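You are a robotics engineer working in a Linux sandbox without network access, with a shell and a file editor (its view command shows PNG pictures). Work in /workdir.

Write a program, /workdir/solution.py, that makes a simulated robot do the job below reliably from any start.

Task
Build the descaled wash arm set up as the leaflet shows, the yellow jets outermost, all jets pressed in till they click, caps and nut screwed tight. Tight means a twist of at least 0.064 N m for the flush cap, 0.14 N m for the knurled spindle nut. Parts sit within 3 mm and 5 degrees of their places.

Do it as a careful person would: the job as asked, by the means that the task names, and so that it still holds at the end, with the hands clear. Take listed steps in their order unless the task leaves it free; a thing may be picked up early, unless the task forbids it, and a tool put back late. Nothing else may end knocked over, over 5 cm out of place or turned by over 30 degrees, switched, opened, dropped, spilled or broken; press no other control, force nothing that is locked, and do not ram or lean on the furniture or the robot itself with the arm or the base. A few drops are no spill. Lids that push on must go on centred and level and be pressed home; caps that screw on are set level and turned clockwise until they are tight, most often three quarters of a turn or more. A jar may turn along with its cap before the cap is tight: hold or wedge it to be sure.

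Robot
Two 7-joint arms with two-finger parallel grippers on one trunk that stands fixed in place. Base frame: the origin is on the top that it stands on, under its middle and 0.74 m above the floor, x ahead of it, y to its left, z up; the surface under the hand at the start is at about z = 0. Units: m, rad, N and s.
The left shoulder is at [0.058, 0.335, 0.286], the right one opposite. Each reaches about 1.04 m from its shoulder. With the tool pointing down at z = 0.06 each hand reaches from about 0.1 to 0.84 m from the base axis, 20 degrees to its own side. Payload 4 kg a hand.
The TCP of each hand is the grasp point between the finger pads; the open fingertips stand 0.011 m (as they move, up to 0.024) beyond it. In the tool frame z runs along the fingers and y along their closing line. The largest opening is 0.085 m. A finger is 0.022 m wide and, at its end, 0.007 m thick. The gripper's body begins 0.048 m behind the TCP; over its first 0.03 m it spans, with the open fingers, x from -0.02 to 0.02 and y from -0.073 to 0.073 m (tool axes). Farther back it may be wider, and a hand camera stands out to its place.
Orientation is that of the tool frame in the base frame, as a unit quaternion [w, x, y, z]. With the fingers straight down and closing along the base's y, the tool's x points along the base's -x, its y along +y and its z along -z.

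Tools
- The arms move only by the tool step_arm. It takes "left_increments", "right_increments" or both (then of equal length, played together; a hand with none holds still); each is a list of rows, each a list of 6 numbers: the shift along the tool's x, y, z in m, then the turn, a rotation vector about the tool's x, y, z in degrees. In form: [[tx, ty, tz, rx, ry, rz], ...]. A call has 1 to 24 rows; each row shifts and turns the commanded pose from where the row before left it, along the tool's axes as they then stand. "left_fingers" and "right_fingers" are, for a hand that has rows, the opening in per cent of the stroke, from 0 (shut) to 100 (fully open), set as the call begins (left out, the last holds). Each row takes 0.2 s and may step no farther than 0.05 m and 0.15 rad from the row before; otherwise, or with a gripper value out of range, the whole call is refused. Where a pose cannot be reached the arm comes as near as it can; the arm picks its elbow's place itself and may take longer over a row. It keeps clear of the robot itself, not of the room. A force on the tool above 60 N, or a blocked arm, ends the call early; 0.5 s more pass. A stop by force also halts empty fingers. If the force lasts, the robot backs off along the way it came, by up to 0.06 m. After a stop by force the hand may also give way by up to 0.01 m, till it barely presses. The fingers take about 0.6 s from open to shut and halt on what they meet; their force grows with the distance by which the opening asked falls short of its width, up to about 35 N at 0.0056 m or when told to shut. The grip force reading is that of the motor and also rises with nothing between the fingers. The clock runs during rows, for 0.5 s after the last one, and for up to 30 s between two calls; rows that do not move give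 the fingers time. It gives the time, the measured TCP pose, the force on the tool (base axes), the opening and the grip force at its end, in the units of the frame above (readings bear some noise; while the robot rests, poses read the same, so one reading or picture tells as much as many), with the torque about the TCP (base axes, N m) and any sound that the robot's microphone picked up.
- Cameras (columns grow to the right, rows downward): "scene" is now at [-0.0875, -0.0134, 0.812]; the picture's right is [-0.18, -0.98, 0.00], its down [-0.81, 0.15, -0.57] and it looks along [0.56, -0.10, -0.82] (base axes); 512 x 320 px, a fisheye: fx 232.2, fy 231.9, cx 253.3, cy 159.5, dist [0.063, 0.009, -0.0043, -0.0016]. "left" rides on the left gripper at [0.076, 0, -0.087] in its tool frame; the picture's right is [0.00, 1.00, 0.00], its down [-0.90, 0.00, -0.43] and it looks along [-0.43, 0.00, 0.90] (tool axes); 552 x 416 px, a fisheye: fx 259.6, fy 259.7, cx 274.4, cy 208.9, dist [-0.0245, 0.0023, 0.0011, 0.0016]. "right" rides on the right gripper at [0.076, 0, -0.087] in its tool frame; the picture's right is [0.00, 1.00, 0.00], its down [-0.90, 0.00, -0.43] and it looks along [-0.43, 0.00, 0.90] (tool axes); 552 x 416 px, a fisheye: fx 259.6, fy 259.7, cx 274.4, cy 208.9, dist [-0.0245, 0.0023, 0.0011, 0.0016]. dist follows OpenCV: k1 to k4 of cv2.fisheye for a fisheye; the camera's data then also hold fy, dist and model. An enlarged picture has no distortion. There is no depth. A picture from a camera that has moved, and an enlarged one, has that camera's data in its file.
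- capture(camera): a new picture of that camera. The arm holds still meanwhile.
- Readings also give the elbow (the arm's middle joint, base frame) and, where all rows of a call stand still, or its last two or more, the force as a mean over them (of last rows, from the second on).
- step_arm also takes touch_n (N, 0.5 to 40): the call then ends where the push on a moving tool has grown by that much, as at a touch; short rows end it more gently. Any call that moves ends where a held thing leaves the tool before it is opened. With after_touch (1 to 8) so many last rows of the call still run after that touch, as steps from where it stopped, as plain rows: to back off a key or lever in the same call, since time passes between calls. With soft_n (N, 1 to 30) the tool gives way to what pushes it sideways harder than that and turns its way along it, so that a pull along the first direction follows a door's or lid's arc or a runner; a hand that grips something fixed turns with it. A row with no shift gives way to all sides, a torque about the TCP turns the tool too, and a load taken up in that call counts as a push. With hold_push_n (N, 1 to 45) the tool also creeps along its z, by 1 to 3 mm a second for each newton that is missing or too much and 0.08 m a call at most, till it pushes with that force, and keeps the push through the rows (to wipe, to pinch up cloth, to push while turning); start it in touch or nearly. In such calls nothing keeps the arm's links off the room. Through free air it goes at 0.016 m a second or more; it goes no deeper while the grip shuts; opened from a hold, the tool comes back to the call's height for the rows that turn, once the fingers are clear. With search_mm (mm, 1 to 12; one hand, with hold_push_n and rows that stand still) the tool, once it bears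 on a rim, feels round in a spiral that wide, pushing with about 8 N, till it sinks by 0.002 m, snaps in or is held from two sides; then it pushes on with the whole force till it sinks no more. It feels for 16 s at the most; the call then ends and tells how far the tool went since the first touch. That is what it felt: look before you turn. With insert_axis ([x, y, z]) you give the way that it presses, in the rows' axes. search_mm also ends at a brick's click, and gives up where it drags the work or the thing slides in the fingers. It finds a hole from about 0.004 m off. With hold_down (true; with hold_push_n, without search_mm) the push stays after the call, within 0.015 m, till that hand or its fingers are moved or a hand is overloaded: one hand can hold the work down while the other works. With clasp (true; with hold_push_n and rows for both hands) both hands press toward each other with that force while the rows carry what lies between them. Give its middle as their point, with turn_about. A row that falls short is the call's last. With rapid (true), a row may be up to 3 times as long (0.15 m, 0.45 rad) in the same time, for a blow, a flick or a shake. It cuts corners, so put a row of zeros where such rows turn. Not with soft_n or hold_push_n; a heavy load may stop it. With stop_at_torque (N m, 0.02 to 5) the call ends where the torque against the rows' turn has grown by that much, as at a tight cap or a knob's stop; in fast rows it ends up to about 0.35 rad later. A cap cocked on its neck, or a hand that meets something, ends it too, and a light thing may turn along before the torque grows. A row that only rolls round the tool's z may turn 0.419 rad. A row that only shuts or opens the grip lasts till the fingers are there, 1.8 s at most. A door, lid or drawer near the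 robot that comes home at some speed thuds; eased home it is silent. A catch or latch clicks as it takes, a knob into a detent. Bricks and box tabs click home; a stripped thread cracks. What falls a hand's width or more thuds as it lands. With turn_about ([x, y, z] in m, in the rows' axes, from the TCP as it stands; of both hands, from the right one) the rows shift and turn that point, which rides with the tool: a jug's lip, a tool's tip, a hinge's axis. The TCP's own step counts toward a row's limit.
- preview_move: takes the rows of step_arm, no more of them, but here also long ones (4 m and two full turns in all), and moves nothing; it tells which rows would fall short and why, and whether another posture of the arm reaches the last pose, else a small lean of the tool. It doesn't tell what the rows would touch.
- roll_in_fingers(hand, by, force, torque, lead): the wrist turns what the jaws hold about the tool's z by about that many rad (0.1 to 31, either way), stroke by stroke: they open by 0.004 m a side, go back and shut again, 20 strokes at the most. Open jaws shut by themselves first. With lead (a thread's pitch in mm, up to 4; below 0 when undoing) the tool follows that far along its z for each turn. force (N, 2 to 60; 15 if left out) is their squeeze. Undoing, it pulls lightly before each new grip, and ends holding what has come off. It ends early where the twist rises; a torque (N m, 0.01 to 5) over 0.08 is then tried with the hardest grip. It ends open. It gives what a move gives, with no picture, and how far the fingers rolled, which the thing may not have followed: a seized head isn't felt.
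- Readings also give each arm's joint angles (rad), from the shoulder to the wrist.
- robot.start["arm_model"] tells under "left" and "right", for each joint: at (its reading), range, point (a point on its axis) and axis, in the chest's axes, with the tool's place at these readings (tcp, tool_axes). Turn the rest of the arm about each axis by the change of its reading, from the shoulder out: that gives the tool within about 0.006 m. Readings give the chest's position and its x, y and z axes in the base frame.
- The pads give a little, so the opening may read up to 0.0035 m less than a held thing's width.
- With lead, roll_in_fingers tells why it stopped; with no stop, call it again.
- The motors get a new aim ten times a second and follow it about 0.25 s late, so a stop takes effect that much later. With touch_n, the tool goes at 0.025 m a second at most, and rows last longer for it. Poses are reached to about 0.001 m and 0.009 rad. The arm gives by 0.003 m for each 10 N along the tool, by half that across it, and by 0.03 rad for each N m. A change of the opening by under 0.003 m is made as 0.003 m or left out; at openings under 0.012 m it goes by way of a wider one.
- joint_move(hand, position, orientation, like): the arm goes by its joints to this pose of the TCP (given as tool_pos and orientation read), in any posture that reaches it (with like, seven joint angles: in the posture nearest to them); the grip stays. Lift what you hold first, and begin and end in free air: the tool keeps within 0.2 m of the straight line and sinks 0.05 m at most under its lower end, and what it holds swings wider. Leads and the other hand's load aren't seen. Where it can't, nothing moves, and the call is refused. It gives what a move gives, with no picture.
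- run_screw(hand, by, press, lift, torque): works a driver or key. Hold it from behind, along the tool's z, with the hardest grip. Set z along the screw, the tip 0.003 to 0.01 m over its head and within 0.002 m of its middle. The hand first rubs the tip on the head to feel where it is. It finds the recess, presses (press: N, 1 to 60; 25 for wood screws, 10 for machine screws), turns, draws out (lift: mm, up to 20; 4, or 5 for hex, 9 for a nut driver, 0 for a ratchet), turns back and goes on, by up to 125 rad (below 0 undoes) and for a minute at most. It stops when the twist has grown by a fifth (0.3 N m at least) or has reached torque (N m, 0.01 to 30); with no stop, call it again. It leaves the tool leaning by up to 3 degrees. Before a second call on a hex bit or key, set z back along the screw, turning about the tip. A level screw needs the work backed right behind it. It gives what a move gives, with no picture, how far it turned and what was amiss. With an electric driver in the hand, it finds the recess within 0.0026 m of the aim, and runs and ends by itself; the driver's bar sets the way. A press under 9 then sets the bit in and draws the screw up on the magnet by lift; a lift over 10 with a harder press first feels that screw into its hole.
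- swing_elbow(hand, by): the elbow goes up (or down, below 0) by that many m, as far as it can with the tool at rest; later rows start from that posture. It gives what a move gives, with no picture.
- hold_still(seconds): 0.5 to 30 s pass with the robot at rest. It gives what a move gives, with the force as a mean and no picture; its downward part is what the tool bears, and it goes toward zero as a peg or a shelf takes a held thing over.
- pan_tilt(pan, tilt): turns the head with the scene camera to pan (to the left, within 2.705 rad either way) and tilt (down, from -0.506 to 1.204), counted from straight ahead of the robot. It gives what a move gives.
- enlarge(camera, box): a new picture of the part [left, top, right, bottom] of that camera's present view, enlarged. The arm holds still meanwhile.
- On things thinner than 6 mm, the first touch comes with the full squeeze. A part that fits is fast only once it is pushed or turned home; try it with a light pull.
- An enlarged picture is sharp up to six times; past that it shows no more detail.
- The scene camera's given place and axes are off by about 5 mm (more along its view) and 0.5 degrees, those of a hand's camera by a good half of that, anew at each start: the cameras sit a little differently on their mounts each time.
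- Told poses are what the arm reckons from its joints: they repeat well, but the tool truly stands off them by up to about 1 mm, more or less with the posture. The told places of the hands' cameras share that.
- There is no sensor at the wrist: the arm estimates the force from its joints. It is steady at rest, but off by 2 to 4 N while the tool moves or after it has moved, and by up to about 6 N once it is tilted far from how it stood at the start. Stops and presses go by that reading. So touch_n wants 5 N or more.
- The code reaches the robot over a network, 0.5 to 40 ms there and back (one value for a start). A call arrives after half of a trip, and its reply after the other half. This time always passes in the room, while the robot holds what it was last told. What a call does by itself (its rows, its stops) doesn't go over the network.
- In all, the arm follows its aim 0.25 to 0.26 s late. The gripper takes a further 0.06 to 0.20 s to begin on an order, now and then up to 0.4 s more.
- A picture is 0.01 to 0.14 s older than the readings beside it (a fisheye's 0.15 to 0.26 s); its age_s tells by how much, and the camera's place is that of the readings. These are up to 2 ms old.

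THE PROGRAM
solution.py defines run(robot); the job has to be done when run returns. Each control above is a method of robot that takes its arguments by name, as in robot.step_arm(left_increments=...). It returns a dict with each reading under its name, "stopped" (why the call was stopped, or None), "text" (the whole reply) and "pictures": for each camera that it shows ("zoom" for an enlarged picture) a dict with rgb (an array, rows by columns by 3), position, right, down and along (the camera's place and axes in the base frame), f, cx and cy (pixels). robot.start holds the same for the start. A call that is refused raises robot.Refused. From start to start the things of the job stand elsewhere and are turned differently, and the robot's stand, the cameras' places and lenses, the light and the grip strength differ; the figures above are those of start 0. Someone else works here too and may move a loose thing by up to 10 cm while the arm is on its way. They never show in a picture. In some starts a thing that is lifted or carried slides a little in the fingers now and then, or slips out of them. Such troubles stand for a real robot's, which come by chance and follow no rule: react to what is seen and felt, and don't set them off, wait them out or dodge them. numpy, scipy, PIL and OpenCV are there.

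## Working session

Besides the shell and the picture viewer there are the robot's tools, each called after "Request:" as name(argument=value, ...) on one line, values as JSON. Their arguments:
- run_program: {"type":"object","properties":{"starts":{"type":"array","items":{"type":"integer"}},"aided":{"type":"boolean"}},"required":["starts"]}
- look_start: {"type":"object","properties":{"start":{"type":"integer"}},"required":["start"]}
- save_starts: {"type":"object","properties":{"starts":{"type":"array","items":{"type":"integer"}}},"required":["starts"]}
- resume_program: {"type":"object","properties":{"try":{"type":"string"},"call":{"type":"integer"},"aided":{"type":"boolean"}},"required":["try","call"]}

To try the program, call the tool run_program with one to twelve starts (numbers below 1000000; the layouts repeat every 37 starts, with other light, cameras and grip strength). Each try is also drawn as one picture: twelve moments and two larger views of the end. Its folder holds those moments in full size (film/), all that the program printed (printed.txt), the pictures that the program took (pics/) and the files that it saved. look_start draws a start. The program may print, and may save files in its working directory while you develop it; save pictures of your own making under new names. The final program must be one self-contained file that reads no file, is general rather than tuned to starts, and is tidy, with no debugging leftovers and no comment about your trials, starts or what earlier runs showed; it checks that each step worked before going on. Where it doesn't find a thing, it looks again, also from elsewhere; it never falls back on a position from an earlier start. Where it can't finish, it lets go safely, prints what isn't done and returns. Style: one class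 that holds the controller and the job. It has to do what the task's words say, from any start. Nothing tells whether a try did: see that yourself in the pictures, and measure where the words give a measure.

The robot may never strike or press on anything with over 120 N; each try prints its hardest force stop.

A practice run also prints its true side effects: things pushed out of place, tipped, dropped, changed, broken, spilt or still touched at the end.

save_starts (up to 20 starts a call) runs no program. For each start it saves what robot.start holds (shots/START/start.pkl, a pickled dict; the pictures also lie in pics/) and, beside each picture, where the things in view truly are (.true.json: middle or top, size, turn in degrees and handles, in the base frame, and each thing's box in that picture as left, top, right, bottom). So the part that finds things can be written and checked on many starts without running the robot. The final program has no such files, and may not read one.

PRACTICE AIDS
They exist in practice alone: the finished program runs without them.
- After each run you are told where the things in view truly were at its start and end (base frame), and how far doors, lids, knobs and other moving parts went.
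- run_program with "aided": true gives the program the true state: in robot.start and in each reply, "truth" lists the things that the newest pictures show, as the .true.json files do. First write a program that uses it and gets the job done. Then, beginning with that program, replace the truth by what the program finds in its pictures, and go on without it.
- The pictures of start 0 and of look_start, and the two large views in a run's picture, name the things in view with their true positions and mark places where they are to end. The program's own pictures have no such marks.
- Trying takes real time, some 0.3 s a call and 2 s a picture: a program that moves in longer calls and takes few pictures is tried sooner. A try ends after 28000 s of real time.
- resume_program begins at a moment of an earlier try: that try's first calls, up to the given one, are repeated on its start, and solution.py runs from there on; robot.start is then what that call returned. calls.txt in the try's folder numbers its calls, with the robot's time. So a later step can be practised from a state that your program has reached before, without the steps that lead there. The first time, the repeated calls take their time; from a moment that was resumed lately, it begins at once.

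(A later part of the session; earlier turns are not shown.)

Request:
run_program(starts=[44,47,53,57,58,61,76,85,86,87,93,96], aided=true)

```text
start 44: the program ran to its end; ended at 2357 s after 1253 calls; force stops 0; side effects: none; picture: runs/039_start44/film.png
truly, at the start (base frame, m): wide wash arm middle [0.391, -0.102, 0.029], turned -92.0 degrees; thin rinse arm middle [0.46, -0.105, 0.026], turned -92.0 degrees; thrust washer middle [0.332, 0.203, 0.012], turned 102.0 degrees; thrust washer middle [0.078, -0.033, 0.004], turned -107.0 degrees; hub bush middle [0.318, 0.283, 0.014], turned -79.0 degrees; hub bush middle [0.169, 0.278, 0.014], turned 96.0 degrees; hub spacer middle [0.155, 0.188, 0.012], turned 131.0 degrees; drive jet middle [0.306, -0.501, 0.01], turned -158.0 degrees; wash jet middle [0.161, -0.156, 0.01], turned -81.0 degrees; wash jet middle [0.291, -0.337, 0.013], turned 84.0 degrees; wash jet middle [0.172, -0.306, 0.01], turned -163.0 degrees; wash jet middle [0.496, -0.381, 0.01], turned -177.0 degrees; drive jet middle [0.274, -0.076, 0.02], turned -90.0 degrees; flush cap middle [0.215, -0.206, 0.014], turned -104.0 degrees; flush cap middle [0.442, -0.403, 0.017], turned -45.0 degrees; knurled spindle nut middle [0.474, 0.285, 0.011], turned 115.0 degrees
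truly, at the end (base frame, m): wide wash arm middle [0.26, -0.12, 0.053], turned -90.0 degrees; thin rinse arm middle [0.26, -0.119, 0.107], turned -90.0 degrees; thrust washer middle [0.26, -0.12, 0.132], turned 33.0 degrees; thrust washer middle [0.26, -0.12, 0.034], turned -50.0 degrees; hub bush middle [0.26, -0.12, 0.058], turned 163.0 degrees; hub bush middle [0.26, -0.12, 0.115], turned 173.0 degrees; hub spacer middle [0.26, -0.12, 0.083], turned 147.0 degrees; drive jet middle [0.261, 0.012, 0.072], turned 16.0 degrees; wash jet middle [0.26, -0.172, 0.072], turned 0.0 degrees; wash jet middle [0.261, -0.028, 0.072], turned 15.0 degrees; wash jet middle [0.26, -0.068, 0.072], turned 92.0 degrees; wash jet middle [0.26, -0.212, 0.072], turned -29.0 degrees; drive jet middle [0.26, -0.252, 0.072], turned -10.0 degrees; flush cap middle [0.259, -0.298, 0.067], turned 59.0 degrees; flush cap middle [0.261, 0.058, 0.067], turned 45.0 degrees; knurled spindle nut middle [0.26, -0.12, 0.148], turned 40.0 degrees
DONE

start 47: the program ran to its end; ended at 2583 s after 1366 calls; force stops 0; side effects: none; picture: runs/039_start47/film.png
truly, at the start (base frame, m): wide wash arm middle [0.367, 0.295, 0.029], turned -100.0 degrees; thin rinse arm middle [0.436, 0.283, 0.026], turned -100.0 degrees; thrust washer middle [0.077, 0.436, 0.004], turned -152.0 degrees; thrust washer middle [0.408, 0.729, 0.004], turned -163.0 degrees; hub bush middle [0.405, 0.58, 0.022], turned 60.0 degrees; hub bush middle [0.264, 0.359, 0.024], turned -110.0 degrees; hub spacer middle [0.55, 0.64, 0.012], turned 8.0 degrees; drive jet middle [0.202, 0.281, 0.01], turned 42.0 degrees; wash jet middle [0.429, 0.038, 0.018], turned -102.0 degrees; wash jet middle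 [0.155, 0.134, 0.01], turned -70.0 degrees; wash jet middle [0.506, -0.122, 0.01], turned 147.0 degrees; wash jet middle [0.323, 0.046, 0.018], turned -110.0 degrees; drive jet middle [0.216, -0.111, 0.01], turned 4.0 degrees; flush cap middle [0.243, 0.199, 0.019], turned 50.0 degrees; flush cap middle [0.379, -0.122, 0.009], turned 176.0 degrees; knurled spindle nut middle [0.249, 0.642, 0.019], turned -106.0 degrees
truly, at the end (base frame, m): wide wash arm middle [0.26, 0.28, 0.053], turned -90.0 degrees; thin rinse arm middle [0.26, 0.279, 0.107], turned -90.0 degrees; thrust washer middle [0.26, 0.28, 0.034], turned -150.0 degrees; thrust washer middle [0.26, 0.28, 0.132], turned 174.0 degrees; hub bush middle [0.26, 0.28, 0.115], turned 60.0 degrees; hub bush middle [0.26, 0.28, 0.058], turned 117.0 degrees; hub spacer middle [0.259, 0.28, 0.083], turned -97.0 degrees; drive jet middle [0.26, 0.148, 0.072], turned 18.0 degrees; wash jet middle [0.26, 0.332, 0.072], turned -5.0 degrees; wash jet middle [0.26, 0.188, 0.072], turned 17.0 degrees; wash jet middle [0.26, 0.372, 0.072], turned 15.0 degrees; wash jet middle [0.26, 0.228, 0.072], turned -41.0 degrees; drive jet middle [0.26, 0.412, 0.072], turned 1.0 degrees; flush cap middle [0.259, 0.102, 0.067], turned 80.0 degrees; flush cap middle [0.261, 0.458, 0.067], turned -3.0 degrees; knurled spindle nut middle [0.26, 0.28, 0.148], turned 165.0 degrees
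DONE

start 53: the program ran to its end; ended at 2508 s after 1346 calls; force stops 0; side effects: none; picture: runs/039_start53/film.png
truly, at the start (base frame, m): wide wash arm middle [0.366, 0.276, 0.029], turned -93.0 degrees; thin rinse arm middle [0.435, 0.271, 0.026], turned -93.0 degrees; thrust washer middle [0.412, 0.733, 0.004], turned 93.0 degrees; thrust washer middle [0.228, 0.629, 0.012], turned 129.0 degrees; hub bush middle [0.185, 0.72, 0.014], turned 145.0 degrees; hub bush middle [0.326, 0.616, 0.022], turned 79.0 degrees; hub spacer middle [0.323, 0.711, 0.012], turned -125.0 degrees; drive jet middle [0.444, 0.015, 0.009], turned 40.0 degrees; wash jet middle [0.295, 0.204, 0.019], turned -130.0 degrees; wash jet middle [0.208, 0.102, 0.01], turned 158.0 degrees; wash jet middle [0.274, 0.156, 0.02], turned -31.0 degrees; wash jet middle [0.297, -0.122, 0.018], turned 142.0 degrees; drive jet middle [0.247, -0.187, 0.009], turned 14.0 degrees; flush cap middle [0.077, 0.123, 0.009], turned -3.0 degrees; flush cap middle [0.47, -0.089, 0.015], turned 174.0 degrees; knurled spindle nut middle [0.534, 0.644, 0.011], turned -144.0 degrees
truly, at the end (base frame, m): wide wash arm middle [0.26, 0.28, 0.053], turned -90.0 degrees; thin rinse arm middle [0.261, 0.281, 0.107], turned -90.0 degrees; thrust washer middle [0.26, 0.28, 0.132], turned 82.0 degrees; thrust washer middle [0.26, 0.28, 0.034], turned 60.0 degrees; hub bush middle [0.26, 0.281, 0.115], turned 70.0 degrees; hub bush middle [0.26, 0.279, 0.058], turned -9.0 degrees; hub spacer middle [0.26, 0.28, 0.083], turned 125.0 degrees; drive jet middle [0.26, 0.412, 0.072], turned 4.0 degrees; wash jet middle [0.26, 0.188, 0.072], turned 123.0 degrees; wash jet middle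 [0.26, 0.228, 0.072], turned -42.0 degrees; wash jet middle [0.26, 0.332, 0.072], turned 38.0 degrees; wash jet middle [0.26, 0.372, 0.072], turned 15.0 degrees; drive jet middle [0.26, 0.148, 0.072], turned 139.0 degrees; flush cap middle [0.259, 0.102, 0.067], turned -31.0 degrees; flush cap middle [0.261, 0.458, 0.067], turned -99.0 degrees; knurled spindle nut middle [0.26, 0.28, 0.148], turned 151.0 degrees
DONE

start 57: the program ran to its end; ended at 2384 s after 1243 calls; force stops 0; side effects: none; picture: runs/039_start57/film.png
truly, at the start (base frame, m): wide wash arm middle [0.332, 0.078, 0.029], turned -89.0 degrees; thin rinse arm middle [0.402, 0.079, 0.026], turned -89.0 degrees; thrust washer middle [0.543, 0.402, 0.004], turned -129.0 degrees; thrust washer middle [0.141, 0.139, 0.004], turned 162.0 degrees; hub bush middle [0.062, 0.229, 0.014], turned -65.0 degrees; hub bush middle [0.318, 0.501, 0.014], turned -157.0 degrees; hub spacer middle [0.315, 0.378, 0.02], turned 104.0 degrees; drive jet middle [0.166, -0.341, 0.01], turned 159.0 degrees; wash jet middle [0.125, -0.113, 0.01], turned 148.0 degrees; wash jet middle [0.107, 0.08, 0.01], turned 20.0 degrees; wash jet middle [0.233, -0.22, 0.018], turned 81.0 degrees; wash jet middle [0.231, 0.043, 0.02], turned -157.0 degrees; drive jet middle [0.205, -0.347, 0.01], turned 36.0 degrees; flush cap middle [0.113, -0.032, 0.009], turned 143.0 degrees; flush cap middle [0.332, -0.33, 0.009], turned 159.0 degrees; knurled spindle nut middle [0.4, 0.307, 0.016], turned -131.0 degrees
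truly, at the end (base frame, m): wide wash arm middle [0.21, 0.08, 0.053], turned -90.0 degrees; thin rinse arm middle [0.21, 0.079, 0.107], turned -90.0 degrees; thrust washer middle [0.21, 0.08, 0.132], turned 159.0 degrees; thrust washer middle [0.21, 0.08, 0.034], turned 159.0 degrees; hub bush middle [0.21, 0.08, 0.058], turned 18.0 degrees; hub bush middle [0.21, 0.08, 0.115], turned 67.0 degrees; hub spacer middle [0.21, 0.08, 0.083], turned 148.0 degrees; drive jet middle [0.21, 0.212, 0.072], turned 39.0 degrees; wash jet middle [0.21, -0.012, 0.072], turned -22.0 degrees; wash jet middle [0.21, 0.172, 0.072], turned -8.0 degrees; wash jet middle [0.21, 0.028, 0.072], turned 0.0 degrees; wash jet middle [0.21, 0.132, 0.072], turned 156.0 degrees; drive jet middle [0.21, -0.052, 0.072], turned -30.0 degrees; flush cap middle [0.21, -0.098, 0.067], turned 160.0 degrees; flush cap middle [0.21, 0.258, 0.067], turned 163.0 degrees; knurled spindle nut middle [0.21, 0.08, 0.148], turned -157.0 degrees
DONE

start 58: the program ran to its end; ended at 2484 s after 1326 calls; force stops 0; side effects: none; picture: runs/039_start58/film.png
truly, at the start (base frame, m): wide wash arm middle [0.358, -0.12, 0.029], turned -90.0 degrees; thin rinse arm middle [0.428, -0.12, 0.026], turned -90.0 degrees; thrust washer middle [0.133, 0.246, 0.004], turned -111.0 degrees; thrust washer middle [0.255, 0.191, 0.012], turned 36.0 degrees; hub bush middle [0.167, 0.133, 0.014], turned -1.0 degrees; hub bush middle [0.552, 0.102, 0.014], turned -151.0 degrees; hub spacer middle [0.214, -0.127, 0.018], turned -164.0 degrees; drive jet middle [0.359, -0.363, 0.018], turned -150.0 degrees; wash jet middle [0.45, -0.515, 0.01], turned 12.0 degrees; wash jet middle [0.293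, -0.223, 0.02], turned 79.0 degrees; wash jet middle [0.27, -0.337, 0.009], turned -78.0 degrees; wash jet middle [0.426, -0.343, 0.01], turned -172.0 degrees; drive jet middle [0.469, -0.134, 0.01], turned -13.0 degrees; flush cap middle [0.411, -0.426, 0.017], turned 43.0 degrees; flush cap middle [0.244, -0.213, 0.019], turned -29.0 degrees; knurled spindle nut middle [0.424, 0.109, 0.016], turned 43.0 degrees
truly, at the end (base frame, m): wide wash arm middle [0.26, -0.12, 0.053], turned -90.0 degrees; thin rinse arm middle [0.26, -0.12, 0.107], turned -90.0 degrees; thrust washer middle [0.26, -0.119, 0.132], turned -25.0 degrees; thrust washer middle [0.261, -0.12, 0.034], turned 74.0 degrees; hub bush middle [0.26, -0.12, 0.058], turned -105.0 degrees; hub bush middle [0.26, -0.12, 0.115], turned 165.0 degrees; hub spacer middle [0.26, -0.12, 0.083], turned -121.0 degrees; drive jet middle [0.26, -0.252, 0.072], turned -31.0 degrees; wash jet middle [0.26, -0.028, 0.072], turned 14.0 degrees; wash jet middle [0.26, -0.068, 0.072], turned 23.0 degrees; wash jet middle [0.26, -0.172, 0.072], turned -78.0 degrees; wash jet middle [0.26, -0.212, 0.072], turned -133.0 degrees; drive jet middle [0.261, 0.012, 0.072], turned 149.0 degrees; flush cap middle [0.261, 0.058, 0.067], turned 149.0 degrees; flush cap middle [0.259, -0.298, 0.067], turned 17.0 degrees; knurled spindle nut middle [0.26, -0.12, 0.148], turned 15.0 degrees
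DONE

start 61: the program ran to its end; ended at 2294 s after 1241 calls; force stops 0; side effects: none; picture: runs/039_start61/film.png
truly, at the start (base frame, m): wide wash arm middle [0.358, 0.03, 0.029], turned -90.0 degrees; thin rinse arm middle [0.428, 0.03, 0.026], turned -90.0 degrees; thrust washer middle [0.596, 0.353, 0.004], turned -21.0 degrees; thrust washer middle [0.245, 0.147, 0.014], turned 155.0 degrees; hub bush middle [0.157, 0.217, 0.014], turned -61.0 degrees; hub bush middle [0.509, 0.336, 0.014], turned -158.0 degrees; hub spacer middle [0.212, 0.446, 0.012], turned -154.0 degrees; drive jet middle [0.483, -0.072, 0.01], turned 16.0 degrees; wash jet middle [0.404, -0.371, 0.012], turned -70.0 degrees; wash jet middle [0.302, -0.19, 0.01], turned 165.0 degrees; wash jet middle [0.521, -0.223, 0.01], turned 61.0 degrees; wash jet middle [0.477, -0.391, 0.01], turned -96.0 degrees; drive jet middle [0.262, -0.247, 0.018], turned -116.0 degrees; flush cap middle [0.17, -0.37, 0.009], turned -45.0 degrees; flush cap middle [0.599, -0.233, 0.009], turned 153.0 degrees; knurled spindle nut middle [0.098, 0.221, 0.011], turned 33.0 degrees
truly, at the end (base frame, m): wide wash arm middle [0.26, 0.031, 0.053], turned -90.0 degrees; thin rinse arm middle [0.259, 0.031, 0.107], turned -91.0 degrees; thrust washer middle [0.26, 0.03, 0.132], turned -67.0 degrees; thrust washer middle [0.26, 0.03, 0.034], turned 108.0 degrees; hub bush middle [0.26, 0.03, 0.058], turned -143.0 degrees; hub bush middle [0.259, 0.03, 0.115], turned 127.0 degrees; hub spacer middle [0.26, 0.03, 0.083], turned -110.0 degrees; drive jet middle [0.261, 0.163, 0.072], turned -25.0 degrees; wash jet middle [0.26, -0.021, 0.072], turned -87.0 degrees; wash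 jet middle [0.26, -0.061, 0.072], turned 10.0 degrees; wash jet middle [0.26, 0.123, 0.072], turned 54.0 degrees; wash jet middle [0.26, 0.083, 0.072], turned -1.0 degrees; drive jet middle [0.26, -0.101, 0.072], turned -31.0 degrees; flush cap middle [0.261, 0.209, 0.067], turned 135.0 degrees; flush cap middle [0.259, -0.147, 0.067], turned -116.0 degrees; knurled spindle nut middle [0.26, 0.03, 0.148], turned -56.0 degrees
DONE

start 76: the program ran to its end; ended at 2319 s after 1211 calls; force stops 0; side effects: none; picture: runs/039_start76/film.png
truly, at the start (base frame, m): wide wash arm middle [0.388, -0.02, 0.029], turned -89.0 degrees; thin rinse arm middle [0.458, -0.018, 0.026], turned -89.0 degrees; thrust washer middle [0.129, 0.194, 0.004], turned -171.0 degrees; thrust washer middle [0.208, 0.092, 0.004], turned -104.0 degrees; hub bush middle [0.352, 0.34, 0.022], turned 28.0 degrees; hub bush middle [0.392, 0.447, 0.014], turned 132.0 degrees; hub spacer middle [0.143, 0.054, 0.012], turned 51.0 degrees; drive jet middle [0.166, -0.349, 0.01], turned -87.0 degrees; wash jet middle [0.249, -0.425, 0.01], turned -113.0 degrees; wash jet middle [0.415, -0.241, 0.009], turned 87.0 degrees; wash jet middle [0.163, -0.106, 0.01], turned -96.0 degrees; wash jet middle [0.281, -0.096, 0.02], turned -21.0 degrees; drive jet middle [0.328, -0.408, 0.009], turned -117.0 degrees; flush cap middle [0.102, -0.13, 0.009], turned -70.0 degrees; flush cap middle [0.316, -0.344, 0.017], turned 27.0 degrees; knurled spindle nut middle [0.494, 0.339, 0.015], turned -68.0 degrees
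truly, at the end (base frame, m): wide wash arm middle [0.26, -0.02, 0.053], turned -90.0 degrees; thin rinse arm middle [0.26, -0.02, 0.107], turned -90.0 degrees; thrust washer middle [0.26, -0.02, 0.132], turned -53.0 degrees; thrust washer middle [0.26, -0.02, 0.034], turned -133.0 degrees; hub bush middle [0.26, -0.02, 0.058], turned -63.0 degrees; hub bush middle [0.26, -0.02, 0.115], turned -113.0 degrees; hub spacer middle [0.26, -0.02, 0.083], turned 111.0 degrees; drive jet middle [0.26, -0.152, 0.072], turned -19.0 degrees; wash jet middle [0.26, -0.072, 0.072], turned -45.0 degrees; wash jet middle [0.26, 0.072, 0.072], turned -19.0 degrees; wash jet middle [0.26, -0.112, 0.072], turned 24.0 degrees; wash jet middle [0.26, 0.032, 0.072], turned 54.0 degrees; drive jet middle [0.261, 0.112, 0.072], turned -41.0 degrees; flush cap middle [0.261, 0.158, 0.067], turned -7.0 degrees; flush cap middle [0.26, -0.198, 0.067], turned 58.0 degrees; knurled spindle nut middle [0.26, -0.02, 0.148], turned -108.0 degrees
DONE

start 85: the program ran to its end; ended at 2367 s after 1252 calls; force stops 0; side effects: none; picture: runs/039_start85/film.png
truly, at the start (base frame, m): wide wash arm middle [0.379, -0.116, 0.029], turned -89.0 degrees; thin rinse arm middle [0.469, -0.097, 0.026], turned 91.0 degrees; thrust washer middle [0.205, 0.198, 0.012], turned 68.0 degrees; thrust washer middle [0.249, 0.336, 0.004], turned -30.0 degrees; hub bush middle [0.268, -0.154, 0.024], turned -116.0 degrees; hub bush middle [0.273, 0.199, 0.022], turned 150.0 degrees; hub spacer middle [0.402, 0.313, 0.012], turned -96.0 degrees; drive jet middle [0.174, -0.439, 0.01], turned -26.0 degrees; wash jet middle [0.285, -0.294, 0.02], turned -25.0 degrees; wash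 jet middle [0.515, -0.41, 0.01], turned 28.0 degrees; wash jet middle [0.429, -0.456, 0.018], turned -173.0 degrees; wash jet middle [0.33, -0.523, 0.01], turned -128.0 degrees; drive jet middle [0.161, -0.12, 0.01], turned -160.0 degrees; flush cap middle [0.215, -0.208, 0.015], turned -77.0 degrees; flush cap middle [0.437, -0.379, 0.017], turned 157.0 degrees; knurled spindle nut middle [0.212, 0.133, 0.019], turned 36.0 degrees
truly, at the end (base frame, m): wide wash arm middle [0.26, -0.12, 0.053], turned -90.0 degrees; thin rinse arm middle [0.259, -0.12, 0.107], turned 91.0 degrees; thrust washer middle [0.26, -0.12, 0.034], turned -65.0 degrees; thrust washer middle [0.26, -0.12, 0.132], turned -51.0 degrees; hub bush middle [0.26, -0.12, 0.058], turned -47.0 degrees; hub bush middle [0.259, -0.12, 0.115], turned 120.0 degrees; hub spacer middle [0.26, -0.12, 0.083], turned 159.0 degrees; drive jet middle [0.26, -0.252, 0.072], turned -45.0 degrees; wash jet middle [0.26, -0.028, 0.072], turned -17.0 degrees; wash jet middle [0.26, -0.068, 0.072], turned -15.0 degrees; wash jet middle [0.26, -0.172, 0.072], turned -45.0 degrees; wash jet middle [0.26, -0.212, 0.072], turned -60.0 degrees; drive jet middle [0.261, 0.012, 0.072], turned -121.0 degrees; flush cap middle [0.26, -0.298, 0.067], turned -58.0 degrees; flush cap middle [0.261, 0.058, 0.067], turned -111.0 degrees; knurled spindle nut middle [0.26, -0.12, 0.148], turned -4.0 degrees
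DONE

start 86: the program ran to its end; ended at 2378 s after 1239 calls; force stops 0; side effects: none; picture: runs/039_start86/film.png
truly, at the start (base frame, m): wide wash arm middle [0.358, 0.48, 0.029], turned -90.0 degrees; thin rinse arm middle [0.428, 0.48, 0.026], turned -90.0 degrees; thrust washer middle [0.397, 0.721, 0.012], turned -99.0 degrees; thrust washer middle [0.019, 0.637, 0.004], turned 172.0 degrees; hub bush middle [0.047, 0.567, 0.014], turned -167.0 degrees; hub bush middle [0.317, 0.906, 0.014], turned 50.0 degrees; hub spacer middle [0.233, 0.737, 0.02], turned -27.0 degrees; drive jet middle [0.166, 0.357, 0.01], turned -74.0 degrees; wash jet middle [0.167, 0.121, 0.01], turned 58.0 degrees; wash jet middle [0.514, 0.203, 0.01], turned 30.0 degrees; wash jet middle [0.349, 0.213, 0.01], turned 5.0 degrees; wash jet middle [0.275, 0.22, 0.009], turned 132.0 degrees; drive jet middle [0.345, 0.08, 0.018], turned 93.0 degrees; flush cap middle [0.209, 0.238, 0.009], turned -178.0 degrees; flush cap middle [0.306, 0.06, 0.017], turned -125.0 degrees; knurled spindle nut middle [0.469, 0.737, 0.019], turned -30.0 degrees
truly, at the end (base frame, m): wide wash arm middle [0.26, 0.48, 0.053], turned -90.0 degrees; thin rinse arm middle [0.26, 0.481, 0.107], turned -90.0 degrees; thrust washer middle [0.26, 0.48, 0.034], turned -142.0 degrees; thrust washer middle [0.26, 0.48, 0.132], turned 135.0 degrees; hub bush middle [0.26, 0.48, 0.058], turned -167.0 degrees; hub bush middle [0.26, 0.48, 0.115], turned 5.0 degrees; hub spacer middle [0.26, 0.48, 0.083], turned -91.0 degrees; drive jet middle [0.26, 0.612, 0.072], turned -27.0 degrees; wash jet middle [0.26, 0.532, 0.072], turned 14.0 degrees; wash jet middle [0.26, 0.572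, 0.072], turned 24.0 degrees; wash jet middle [0.26, 0.388, 0.072], turned -84.0 degrees; wash jet middle [0.26, 0.428, 0.072], turned 146.0 degrees; drive jet middle [0.259, 0.348, 0.072], turned -29.0 degrees; flush cap middle [0.259, 0.302, 0.067], turned -137.0 degrees; flush cap middle [0.26, 0.658, 0.067], turned 11.0 degrees; knurled spindle nut middle [0.26, 0.48, 0.148], turned 30.0 degrees
DONE

start 87: the program ran to its end; ended at 2395 s after 1241 calls; force stops 0; side effects: none; picture: runs/039_start87/film.png
truly, at the start (base frame, m): wide wash arm middle [0.322, 0.039, 0.029], turned -88.0 degrees; thin rinse arm middle [0.392, 0.041, 0.026], turned -88.0 degrees; thrust washer middle [0.13, 0.17, 0.004], turned 72.0 degrees; thrust washer middle [0.108, 0.054, 0.004], turned 21.0 degrees; hub bush middle [0.18, 0.456, 0.014], turned 125.0 degrees; hub bush middle [0.504, 0.339, 0.014], turned -143.0 degrees; hub spacer middle [0.25, 0.298, 0.02], turned 176.0 degrees; drive jet middle [0.103, -0.225, 0.01], turned -157.0 degrees; wash jet middle [0.165, -0.14, 0.01], turned -179.0 degrees; wash jet middle [0.199, -0.094, 0.02], turned 30.0 degrees; wash jet middle [0.189, -0.361, 0.01], turned -75.0 degrees; wash jet middle [0.254, -0.351, 0.01], turned 45.0 degrees; drive jet middle [0.447, -0.24, 0.01], turned -77.0 degrees; flush cap middle [0.256, -0.155, 0.014], turned 157.0 degrees; flush cap middle [0.373, -0.42, 0.009], turned -167.0 degrees; knurled spindle nut middle [0.057, 0.14, 0.011], turned 73.0 degrees
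truly, at the end (base frame, m): wide wash arm middle [0.21, 0.03, 0.053], turned -90.0 degrees; thin rinse arm middle [0.21, 0.031, 0.107], turned -90.0 degrees; thrust washer middle [0.21, 0.031, 0.132], turned 65.0 degrees; thrust washer middle [0.21, 0.03, 0.034], turned -14.0 degrees; hub bush middle [0.21, 0.03, 0.058], turned 6.0 degrees; hub bush middle [0.21, 0.03, 0.115], turned 143.0 degrees; hub spacer middle [0.21, 0.03, 0.083], turned -139.0 degrees; drive jet middle [0.211, 0.162, 0.072], turned 40.0 degrees; wash jet middle [0.21, 0.082, 0.072], turned 27.0 degrees; wash jet middle [0.21, -0.022, 0.072], turned 24.0 degrees; wash jet middle [0.21, -0.062, 0.072], turned -30.0 degrees; wash jet middle [0.21, 0.122, 0.072], turned 15.0 degrees; drive jet middle [0.21, -0.102, 0.072], turned -30.0 degrees; flush cap middle [0.209, -0.148, 0.067], turned 164.0 degrees; flush cap middle [0.211, 0.208, 0.067], turned 0.0 degrees; knurled spindle nut middle [0.21, 0.03, 0.148], turned 54.0 degrees
DONE

start 93: the program ran to its end; ended at 2604 s after 1372 calls; force stops 0; side effects: none; picture: runs/039_start93/film.png
truly, at the start (base frame, m): wide wash arm middle [0.371, -0.134, 0.029], turned -99.0 degrees; thin rinse arm middle [0.44, -0.145, 0.026], turned -99.0 degrees; thrust washer middle [0.343, 0.34, 0.004], turned -34.0 degrees; thrust washer middle [0.366, 0.164, 0.012], turned -162.0 degrees; hub bush middle [0.524, 0.184, 0.014], turned 142.0 degrees; hub bush middle [0.127, 0.091, 0.014], turned -159.0 degrees; hub spacer middle [0.46, 0.092, 0.02], turned -176.0 degrees; drive jet middle [0.534, -0.361, 0.01], turned 80.0 degrees; wash jet middle [0.51, -0.499, 0.01], turned 170.0 degrees; wash jet middle [0.454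, -0.466, 0.018], turned 63.0 degrees; wash jet middle [0.515, -0.39, 0.01], turned -164.0 degrees; wash jet middle [0.243, -0.24, 0.02], turned -20.0 degrees; drive jet middle [0.378, -0.502, 0.01], turned 40.0 degrees; flush cap middle [0.092, -0.151, 0.009], turned -61.0 degrees; flush cap middle [0.212, -0.473, 0.014], turned 36.0 degrees; knurled spindle nut middle [0.312, 0.264, 0.011], turned 115.0 degrees
truly, at the end (base frame, m): wide wash arm middle [0.26, -0.12, 0.053], turned -90.0 degrees; thin rinse arm middle [0.259, -0.12, 0.107], turned -90.0 degrees; thrust washer middle [0.26, -0.12, 0.132], turned -146.0 degrees; thrust washer middle [0.26, -0.12, 0.034], turned 120.0 degrees; hub bush middle [0.26, -0.12, 0.115], turned 83.0 degrees; hub bush middle [0.26, -0.12, 0.058], turned -102.0 degrees; hub spacer middle [0.26, -0.12, 0.083], turned 119.0 degrees; drive jet middle [0.261, 0.012, 0.072], turned -45.0 degrees; wash jet middle [0.26, -0.212, 0.072], turned -31.0 degrees; wash jet middle [0.26, -0.068, 0.072], turned 134.0 degrees; wash jet middle [0.261, -0.028, 0.072], turned -154.0 degrees; wash jet middle [0.26, -0.172, 0.072], turned 157.0 degrees; drive jet middle [0.26, -0.252, 0.072], turned -12.0 degrees; flush cap middle [0.26, -0.298, 0.067], turned -43.0 degrees; flush cap middle [0.261, 0.058, 0.067], turned -99.0 degrees; knurled spindle nut middle [0.26, -0.12, 0.148], turned 100.0 degrees
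DONE

start 96: the program ran to its end; ended at 2660 s after 1348 calls; force stops 0; side effects: none; picture: runs/039_start96/film.png
truly, at the start (base frame, m): wide wash arm middle [0.327, -0.031, 0.029], turned -89.0 degrees; thin rinse arm middle [0.416, -0.003, 0.026], turned 89.0 degrees; thrust washer middle [0.201, 0.218, 0.012], turned 153.0 degrees; thrust washer middle [0.435, 0.38, 0.004], turned -143.0 degrees; hub bush middle [0.028, 0.141, 0.014], turned -143.0 degrees; hub bush middle [0.215, 0.326, 0.022], turned 176.0 degrees; hub spacer middle [0.314, 0.209, 0.017], turned -138.0 degrees; drive jet middle [0.184, -0.4, 0.01], turned 106.0 degrees; wash jet middle [0.131, -0.109, 0.01], turned -105.0 degrees; wash jet middle [0.216, 0.055, 0.02], turned 120.0 degrees; wash jet middle [0.372, -0.426, 0.01], turned -23.0 degrees; wash jet middle [0.442, -0.395, 0.013], turned -42.0 degrees; drive jet middle [0.185, -0.206, 0.02], turned -17.0 degrees; flush cap middle [0.117, -0.204, 0.009], turned -114.0 degrees; flush cap middle [0.285, -0.475, 0.009], turned -100.0 degrees; knurled spindle nut middle [0.022, 0.229, 0.011], turned 29.0 degrees
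truly, at the end (base frame, m): wide wash arm middle [0.21, -0.02, 0.053], turned -90.0 degrees; thin rinse arm middle [0.21, -0.02, 0.107], turned 90.0 degrees; thrust washer middle [0.21, -0.02, 0.034], turned -173.0 degrees; thrust washer middle [0.21, -0.02, 0.132], turned 129.0 degrees; hub bush middle [0.21, -0.02, 0.058], turned -86.0 degrees; hub bush middle [0.21, -0.02, 0.115], turned -108.0 degrees; hub spacer middle [0.21, -0.02, 0.083], turned -146.0 degrees; drive jet middle [0.21, 0.112, 0.072], turned 29.0 degrees; wash jet middle [0.21, -0.112, 0.072], turned -40.0 degrees; wash jet middle [0.21, 0.032, 0.072], turned 6.0 degrees; wash jet middle [0.21, -0.072, 0.072], turned -3.0 degrees; wash jet middle [0.21, 0.072, 0.072], turned 176.0 degrees; drive jet middle [0.21, -0.152, 0.072], turned 18.0 degrees; flush cap middle [0.21, -0.198, 0.067], turned -117.0 degrees; flush cap middle [0.21, 0.158, 0.067], turned -68.0 degrees; knurled spindle nut middle [0.21, -0.02, 0.148], turned -9.0 degrees
DONE
```

```bash
cd /workdir; ls runs | tail -20; grep -E "TROUBLE|REFUSED|LEG|SINK|aside done False|DONE|FAILED|JOINT STOP|STEP STOP" runs/039_start*/log.txt | cut -c1-200 | head -100
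```

```text
037_start46
037_start48
037_start49
037_start50
037_start51
037_start56
037_start59
037_start60
039_start44
039_start47
039_start53
039_start57
039_start58
039_start61
039_start76
039_start85
039_start86
039_start87
039_start93
039_start96
runs/039_start44/log.txt:[560 970] LEG left [1.346, -0.014, -0.99, 0.579, 0.154, 0.895, -0.822] [1.2, 0.0, -2.0, 0.65, 0.0, 0.8, -1.152] now [1.728, -0.007, -1.478, 0.654, 0.01, 0.796, -1.162] other [
runs/039_start44/log.txt:[806 1354] LEG left [1.445, -0.007, -0.611, 0.442, -0.272, 0.476, -2.4] [1.2, 0.0, -2.0, 0.65, 0.0, 0.8, -2.379] now [1.634, -0.016, -1.538, 0.653, -0.033, 0.796, -2.379] othe
runs/039_start44/log.txt:[1246] TROUBLE The wash arm set is built.
runs/039_start44/log.txt:[1253 2357] DONE cpu 94
runs/039_start47/log.txt:[483 865] JOINT STOP stopped (left hand): the held thing left the tool; the commanded pose is now the measured one
runs/039_start47/log.txt:[483 865] LEG left [1.14, 0.674, -0.03, 1.824, 0.044, 1.428, 0.023] [1.196, 0.732, 0.357, 1.855, -0.038, 1.384, -1.244] now [1.208, 0.665, 0.3, 1.906, -0.01, 1.316, -1.105] ot
runs/039_start47/log.txt:[503] TROUBLE fitting the red jet: the red jet slipped out of the fingers
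runs/039_start47/log.txt:[536] TROUBLE fitting the red jet: the red jet slipped out of the fingers
runs/039_start47/log.txt:[617] TROUBLE fitting the red jet: the red jet may have moved
runs/039_start47/log.txt:[1121] TROUBLE fitting the thin arm: the thin arm does not sit right
runs/039_start47/log.txt:[1183 2116] JOINT STOP stopped (left hand): the held thing left the tool; the commanded pose is now the measured one
runs/039_start47/log.txt:[1183 2116] LEG left [-1.25, 0.625, -0.963, 1.761, 0.581, 1.07, 1.655] [-1.179, 0.597, -2.019, 2.24, 0.565, 1.243, 1.499] now [-1.199, 0.583, -1.119, 1.874, 0.606, 1.072, 1.58
runs/039_start47/log.txt:[1199] TROUBLE fitting the bush: the bush slipped out of the fingers
runs/039_start47/log.txt:[1363] TROUBLE The wash arm set is built.
runs/039_start47/log.txt:[1366 2583] DONE cpu 111
runs/039_start53/log.txt:[455] TROUBLE fitting the bush: the bush slipped out of the fingers
runs/039_start53/log.txt:[667 1138] JOINT STOP stopped (left hand): the held thing left the tool; the commanded pose is now the measured one
runs/039_start53/log.txt:[667 1138] LEG left [0.524, 0.607, 0.318, 2.143, -1.702, 0.578, -0.819] [1.064, 0.637, 0.539, 1.948, -0.761, 1.099, -1.618] now [0.524, 0.607, 0.318, 2.143, -1.7, 0.578, -0.81
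runs/039_start53/log.txt:[683] TROUBLE fitting the red jet: the red jet slipped out of the fingers
runs/039_start53/log.txt:[1014 1730] LEG left [-0.869, 0.005, 0.073, 0.759, -0.232, 1.824, 0.005] [0.033, 0.0, 0.177, 0.598, -0.417, 1.831, -0.131] now [-0.417, 0.01, -0.288, 0.588, -0.403, 1.826, -0.
runs/039_start53/log.txt:[1278] TROUBLE fitting the nut: the nut slipped out of the fingers
runs/039_start53/log.txt:[1341] TROUBLE The wash arm set is built.
runs/039_start53/log.txt:[1346 2508] DONE cpu 123
runs/039_start57/log.txt:[569 994] REFUSED joint_move it found no way there; nothing moved
runs/039_start57/log.txt:[571 998] REFUSED joint_move it found no way there; nothing moved
runs/039_start57/log.txt:[573 1000] REFUSED joint_move it found no way there; nothing moved
runs/039_start57/log.txt:[573 1000] LEG right [-0.096, -0.611, -0.874, 2.133, 0.843, 1.405, 0.768] [0.313, -0.932, -1.065, 2.412, 1.118, 1.313, 0.643] now [-0.096, -0.611, -0.874, 2.133, 0.843, 1.405,
runs/039_start57/log.txt:[573 1000] LEG right [-0.531, -0.311, -0.677, 1.855, 0.557, 1.468, 0.918] [0.313, -0.932, -1.065, 2.412, 1.118, 1.313, 0.643] now [-0.096, -0.611, -0.874, 2.133, 0.843, 1.405,
runs/039_start57/log.txt:[573 1000] LEG right [-1.456, 0.295, -0.333, 1.299, -0.023, 1.604, 1.232] [0.313, -0.932, -1.065, 2.412, 1.118, 1.313, 0.643] now [-0.096, -0.611, -0.874, 2.133, 0.843, 1.405,
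runs/039_start57/log.txt:[588 1025] REFUSED joint_move it found no way there; nothing moved
runs/039_start57/log.txt:[818 1386] LEG left [0.421, -0.012, -1.607, 0.393, -0.496, 0.567, -0.105] [-0.799, 0.0, -1.644, 0.137, -0.887, 0.327, -0.748] now [-0.202, -0.007, -1.124, 0.141, -0.78, 0.314,
runs/039_start57/log.txt:[819 1390] LEG left [-0.202, -0.007, -1.124, 0.141, -0.78, 0.314, -0.778] [-1.476, 0.0, -1.972, 0.71, -1.193, 1.016, -1.536] now [-0.944, -0.012, -1.431, 0.721, -1.218, 1.005,
runs/039_start57/log.txt:[1239] TROUBLE The wash arm set is built.
runs/039_start57/log.txt:[1243 2384] DONE cpu 99
runs/039_start58/log.txt:[325 686] LEG left [1.264, 0.016, -0.904, 0.602, 0.038, 0.686, 0.674] [1.168, 0.0, -0.001, 0.597, -0.001, 0.542, 0.586] now [0.717, 0.012, -0.457, 0.588, 0.005, 0.538, 0.59] o
runs/039_start58/log.txt:[583 1066] LEG left [1.897, -0.007, -0.319, 0.476, 0.079, 0.407, 1.332] [1.5, 0.0, -1.6, 0.195, 0.0, 0.24, 1.328] now [1.85, -0.017, -1.138, 0.201, -0.134, 0.241, 1.349] other
runs/039_start58/log.txt:[930 1573] LEG left [0.96, 0.01, -0.773, 0.494, -0.127, 0.347, 0.902] [0.828, 0.0, 0.414, 0.816, -0.342, 0.443, 0.505] now [0.257, 0.016, -0.166, 0.801, -0.326, 0.44, 0.497] o
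runs/039_start58/log.txt:[1320] TROUBLE The wash arm set is built.
runs/039_start58/log.txt:[1326 2484] DONE cpu 121
runs/039_start61/log.txt:[1237] TROUBLE The wash arm set is built.
runs/039_start61/log.txt:[1241 2294] DONE cpu 95
runs/039_start76/log.txt:[25 62] LEG left [0.702, -0.003, -1.623, 0.326, 0.96, 0.89, 0.415] [0.6, -0.0, -2.4, 0.65, 0.0, 0.8, 0.29] now [1.054, -0.021, -1.909, 0.642, -0.038, 0.801, 0.291] other [-1.7
runs/039_start76/log.txt:[28 73] LEG left [0.269, -0.002, -0.574, 0.403, -0.597, -0.29, 0.562] [0.406, -0.005, 0.624, 0.293, -0.886, -0.829, 0.704] now [-0.272, 0.01, -0.059, 0.281, -0.883, -0.833, 0.
runs/039_start76/log.txt:[173 367] LEG right [0.735, 0.01, -0.508, 1.82, 0.593, 1.417, 2.368] [1.806, 0.0, -0.629, 2.322, 0.657, 1.063, 2.556] now [1.319, 0.026, -1.124, 2.316, 0.684, 1.077, 2.527] ot
runs/039_start76/log.txt:[755 1299] LEG left [0.482, 0.007, -1.824, 0.452, 0.18, 0.887, -0.019] [1.162, 0.0, -0.466, 0.245, 0.377, 0.984, 1.129] now [0.483, 0.017, -1.21, 0.248, 0.445, 0.974, 1.126] o
runs/039_start76/log.txt:[1134 1999] STEP STOP step_arm stopped in row 4 (left hand): it sank and bears again, or is held from two sides; the commanded pose is now the measured one
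runs/039_start76/log.txt:[1208] TROUBLE The wash arm set is built.
runs/039_start76/log.txt:[1211 2319] DONE cpu 98
runs/039_start85/log.txt:[712 1222] LEG left [0.55, 0.01, -1.07, 0.436, 0.108, 0.895, 1.297] [0.781, 0.0, -0.281, 0.371, 0.115, 0.929, 2.248] now [0.284, 0.023, -0.852, 0.351, 0.195, 0.935, 2.231] oth
runs/039_start85/log.txt:[732] TROUBLE fitting the yellow jet: the left hand falls short
runs/039_start85/log.txt:[736 1262] REFUSED joint_move it found no way there; nothing moved
runs/039_start85/log.txt:[924 1624] LEG left [1.501, -0.007, -0.777, 0.536, -0.342, 0.634, -2.494] [1.2, 0.0, -2.0, 0.65, 0.0, 0.8, -2.45] now [1.689, -0.014, -1.499, 0.656, -0.01, 0.789, -2.459] othe
runs/039_start85/log.txt:[1249] TROUBLE The wash arm set is built.
runs/039_start85/log.txt:[1252 2367] DONE cpu 94
runs/039_start86/log.txt:[436 822] SINK short 6.3 stopped in row 9 (left hand): the force on the tool changed by as much as was asked; the commanded pose now lies on the row's line, as far along as th
runs/039_start86/log.txt:[445] TROUBLE fitting the red jet: the fingers met something beside the red jet
runs/039_start86/log.txt:[479 894] STEP STOP step_arm stopped in row 4 (right hand): it sank and bears again, or is held from two sides; the commanded pose is now the measured one
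runs/039_start86/log.txt:[633 1130] STEP STOP step_arm stopped in row 4 (right hand): it sank and bears again, or is held from two sides; the commanded pose is now the measured one
runs/039_start86/log.txt:[790 1362] STEP STOP step_arm stopped in row 4 (left hand): it sank and bears again, or is held from two sides; the commanded pose is now the measured one
runs/039_start86/log.txt:[1236] TROUBLE The wash arm set is built.
runs/039_start86/log.txt:[1239 2378] DONE cpu 104
runs/039_start87/log.txt:[350] TROUBLE fitting the wide arm: the cap is not where it was
runs/039_start87/log.txt:[814 1391] REFUSED joint_move it found no way there; nothing moved
runs/039_start87/log.txt:[1238] TROUBLE The wash arm set is built.
runs/039_start87/log.txt:[1241 2395] DONE cpu 106
runs/039_start93/log.txt:[22 50] LEG left [1.564, -0.009, -0.653, 0.546, -0.005, 0.742, -0.19] [1.2, 0.0, -2.0, 0.65, 0.0, 0.8, -0.183] now [1.67, -0.01, -1.522, 0.656, -0.007, 0.794, -0.187] other [0
runs/039_start93/log.txt:[591] TROUBLE fitting the red jet: the red jet is not where it was
runs/039_start93/log.txt:[596 1060] LEG left [1.536, -0.01, -0.6, 0.55, -0.009, 0.632, -1.133] [1.2, 0.0, -2.0, 0.65, 0.0, 0.8, -1.124] now [1.71, -0.014, -1.475, 0.654, -0.014, 0.794, -1.127] other [
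runs/039_start93/log.txt:[667] TROUBLE fitting the red jet: the red jet may have moved
runs/039_start93/log.txt:[784 1343] STEP STOP step_arm stopped in row 4 (right hand): it sank and bears again, or is held from two sides; the commanded pose is now the measured one
runs/039_start93/log.txt:[1305 2294] LEG left [1.925, -0.012, -0.279, 0.452, 0.082, 0.48, 1.382] [1.5, 0.0, -1.6, 0.65, 0.0, 0.8, 1.388] now [2.285, -0.003, -0.843, 0.648, 0.035, 0.81, 1.363] other [0
runs/039_start93/log.txt:[1368] TROUBLE The wash arm set is built.
runs/039_start93/log.txt:[1369 2592] LEG left [0.925, -0.016, -2.058, 1.292, -0.019, 1.604, 1.401] [1.5, 0.0, -1.6, 1.3, 0.0, 1.6, 1.401] now [0.988, 0.01, -2.107, 1.304, 0.007, 1.6, 1.407] other [1.5
runs/039_start93/log.txt:[1372 2604] DONE cpu 130
runs/039_start96/log.txt:[798 1388] STEP STOP step_arm stopped in row 4 (right hand): it sank and bears again, or is held from two sides; the commanded pose is now the measured one
runs/039_start96/log.txt:[919 1566] REFUSED joint_move it found no way there; nothing moved
runs/039_start96/log.txt:[983 1738] REFUSED joint_move it found no way there; nothing moved
runs/039_start96/log.txt:[999 1757] STEP STOP step_arm stopped in row 4 (right hand): the arm was blocked (arm near the robot's body); the commanded pose is now the measured one
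runs/039_start96/log.txt:[1048 1936] STEP STOP step_arm stopped in row 4 (right hand): it sank and bears again, or is held from two sides; the commanded pose is now the measured one
runs/039_start96/log.txt:[1100] TROUBLE fitting the thin arm: the thin arm does not sit right
runs/039_start96/log.txt:[1244 2220] STEP STOP step_arm stopped in row 4 (left hand): it sank and bears again, or is held from two sides; the commanded pose is now the measured one
runs/039_start96/log.txt:[1344] TROUBLE The wash arm set is built.
runs/039_start96/log.txt:[1348 2660] DONE cpu 112
```

```bash
cd /workdir; for f in runs/039_start*/printed.txt; do echo "== $f"; tail -8 $f | cut -c1-200; done; df -h . | tail -1
```

```text
== runs/039_start44/printed.txt
DONE
== runs/039_start47/printed.txt
DONE
== runs/039_start53/printed.txt
DONE
== runs/039_start57/printed.txt
DONE
== runs/039_start58/printed.txt
DONE
== runs/039_start61/printed.txt
DONE
== runs/039_start76/printed.txt
DONE
== runs/039_start85/printed.txt
DONE
== runs/039_start86/printed.txt
DONE
== runs/039_start87/printed.txt
DONE
== runs/039_start93/printed.txt
DONE
== runs/039_start96/printed.txt
DONE
/dev/vda        252G   14G   68G  18% /
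```

```bash
cd /workdir; grep -nE "^\[(9[6-9][0-9]|10[0-2][0-9])[ \]]" runs/039_start96/log.txt | cut -c1-330 | head -60; sed -n '975,1005p' runs/039_start96/calls.txt | cut -c1-260
```

```text
975 1730.3 s step_arm
976 1731.0 s step_arm
977 1731.7 s step_arm
978 1734.0 s step_arm
979 1735.3 s step_arm
980 1736.6 s step_arm
981 1738.1 s step_arm
982 1739.8 s joint_move
983 1741.6 s joint_move
984 1744.3 s joint_move
985 1745.0 s step_arm
986 1745.8 s step_arm
987 1746.5 s step_arm
988 1746.5 s enlarge
989 1747.3 s step_arm
990 1748.0 s step_arm
991 1748.7 s step_arm
992 1750.0 s step_arm
993 1750.7 s step_arm
994 1751.4 s step_arm
995 1753.1 s step_arm
996 1755.4 s step_arm
997 1757.4 s step_arm
998 1758.7 s step_arm
999 1760.0 s step_arm
1000 1761.1 s step_arm
1001 1762.5 s joint_move
1002 1763.6 s step_arm
1003 1764.5 s step_arm
1004 1765.2 s step_arm
1005 1767.8 s step_arm
```

```bash
cd /workdir; wc -l src/*.py dev/final_candidate.py; cat dev/build.py; cat mk
```

```text
   287 src/00_head.py
   121 src/10_kin.py
   124 src/20_world.py
   153 src/30_move.py
    94 src/40_pic.py
    62 src/41_look.py
   143 src/42_fit.py
   166 src/43_find.py
   127 src/44_track.py
   191 src/50_plan.py
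   244 src/60_hand.py
   255 src/70_job.py
  1967 dev/final_candidate.py
  3934 total
import sys,glob
def build(extra=(),final=False):
    txt=''.join(open(f).read() for f in sorted(glob.glob('/workdir/src/[0-9]*.py')))
    for e in extra: txt+='\n\n'+open('/workdir/dev/'+e).read()
    return txt
def load(extra=()):
    import types
    txt=build(extra); open('/tmp/built.py','w').write(txt)
    m=types.ModuleType('sol'); exec(compile(txt,'/tmp/built.py','exec'),m.__dict__); return m
if __name__=='__main__':
    open('/workdir/solution.py','w').write(build(sys.argv[1:]))
#!/bin/bash
# ./mk [run call]  builds the dev program, optionally for a resume
cd /workdir; python3 dev/build.py mech.py run.py
if [ -n "$1" ]; then echo "RESUME=('$1',$2)" >> solution.py; fi
python3 -m py_compile solution.py
```

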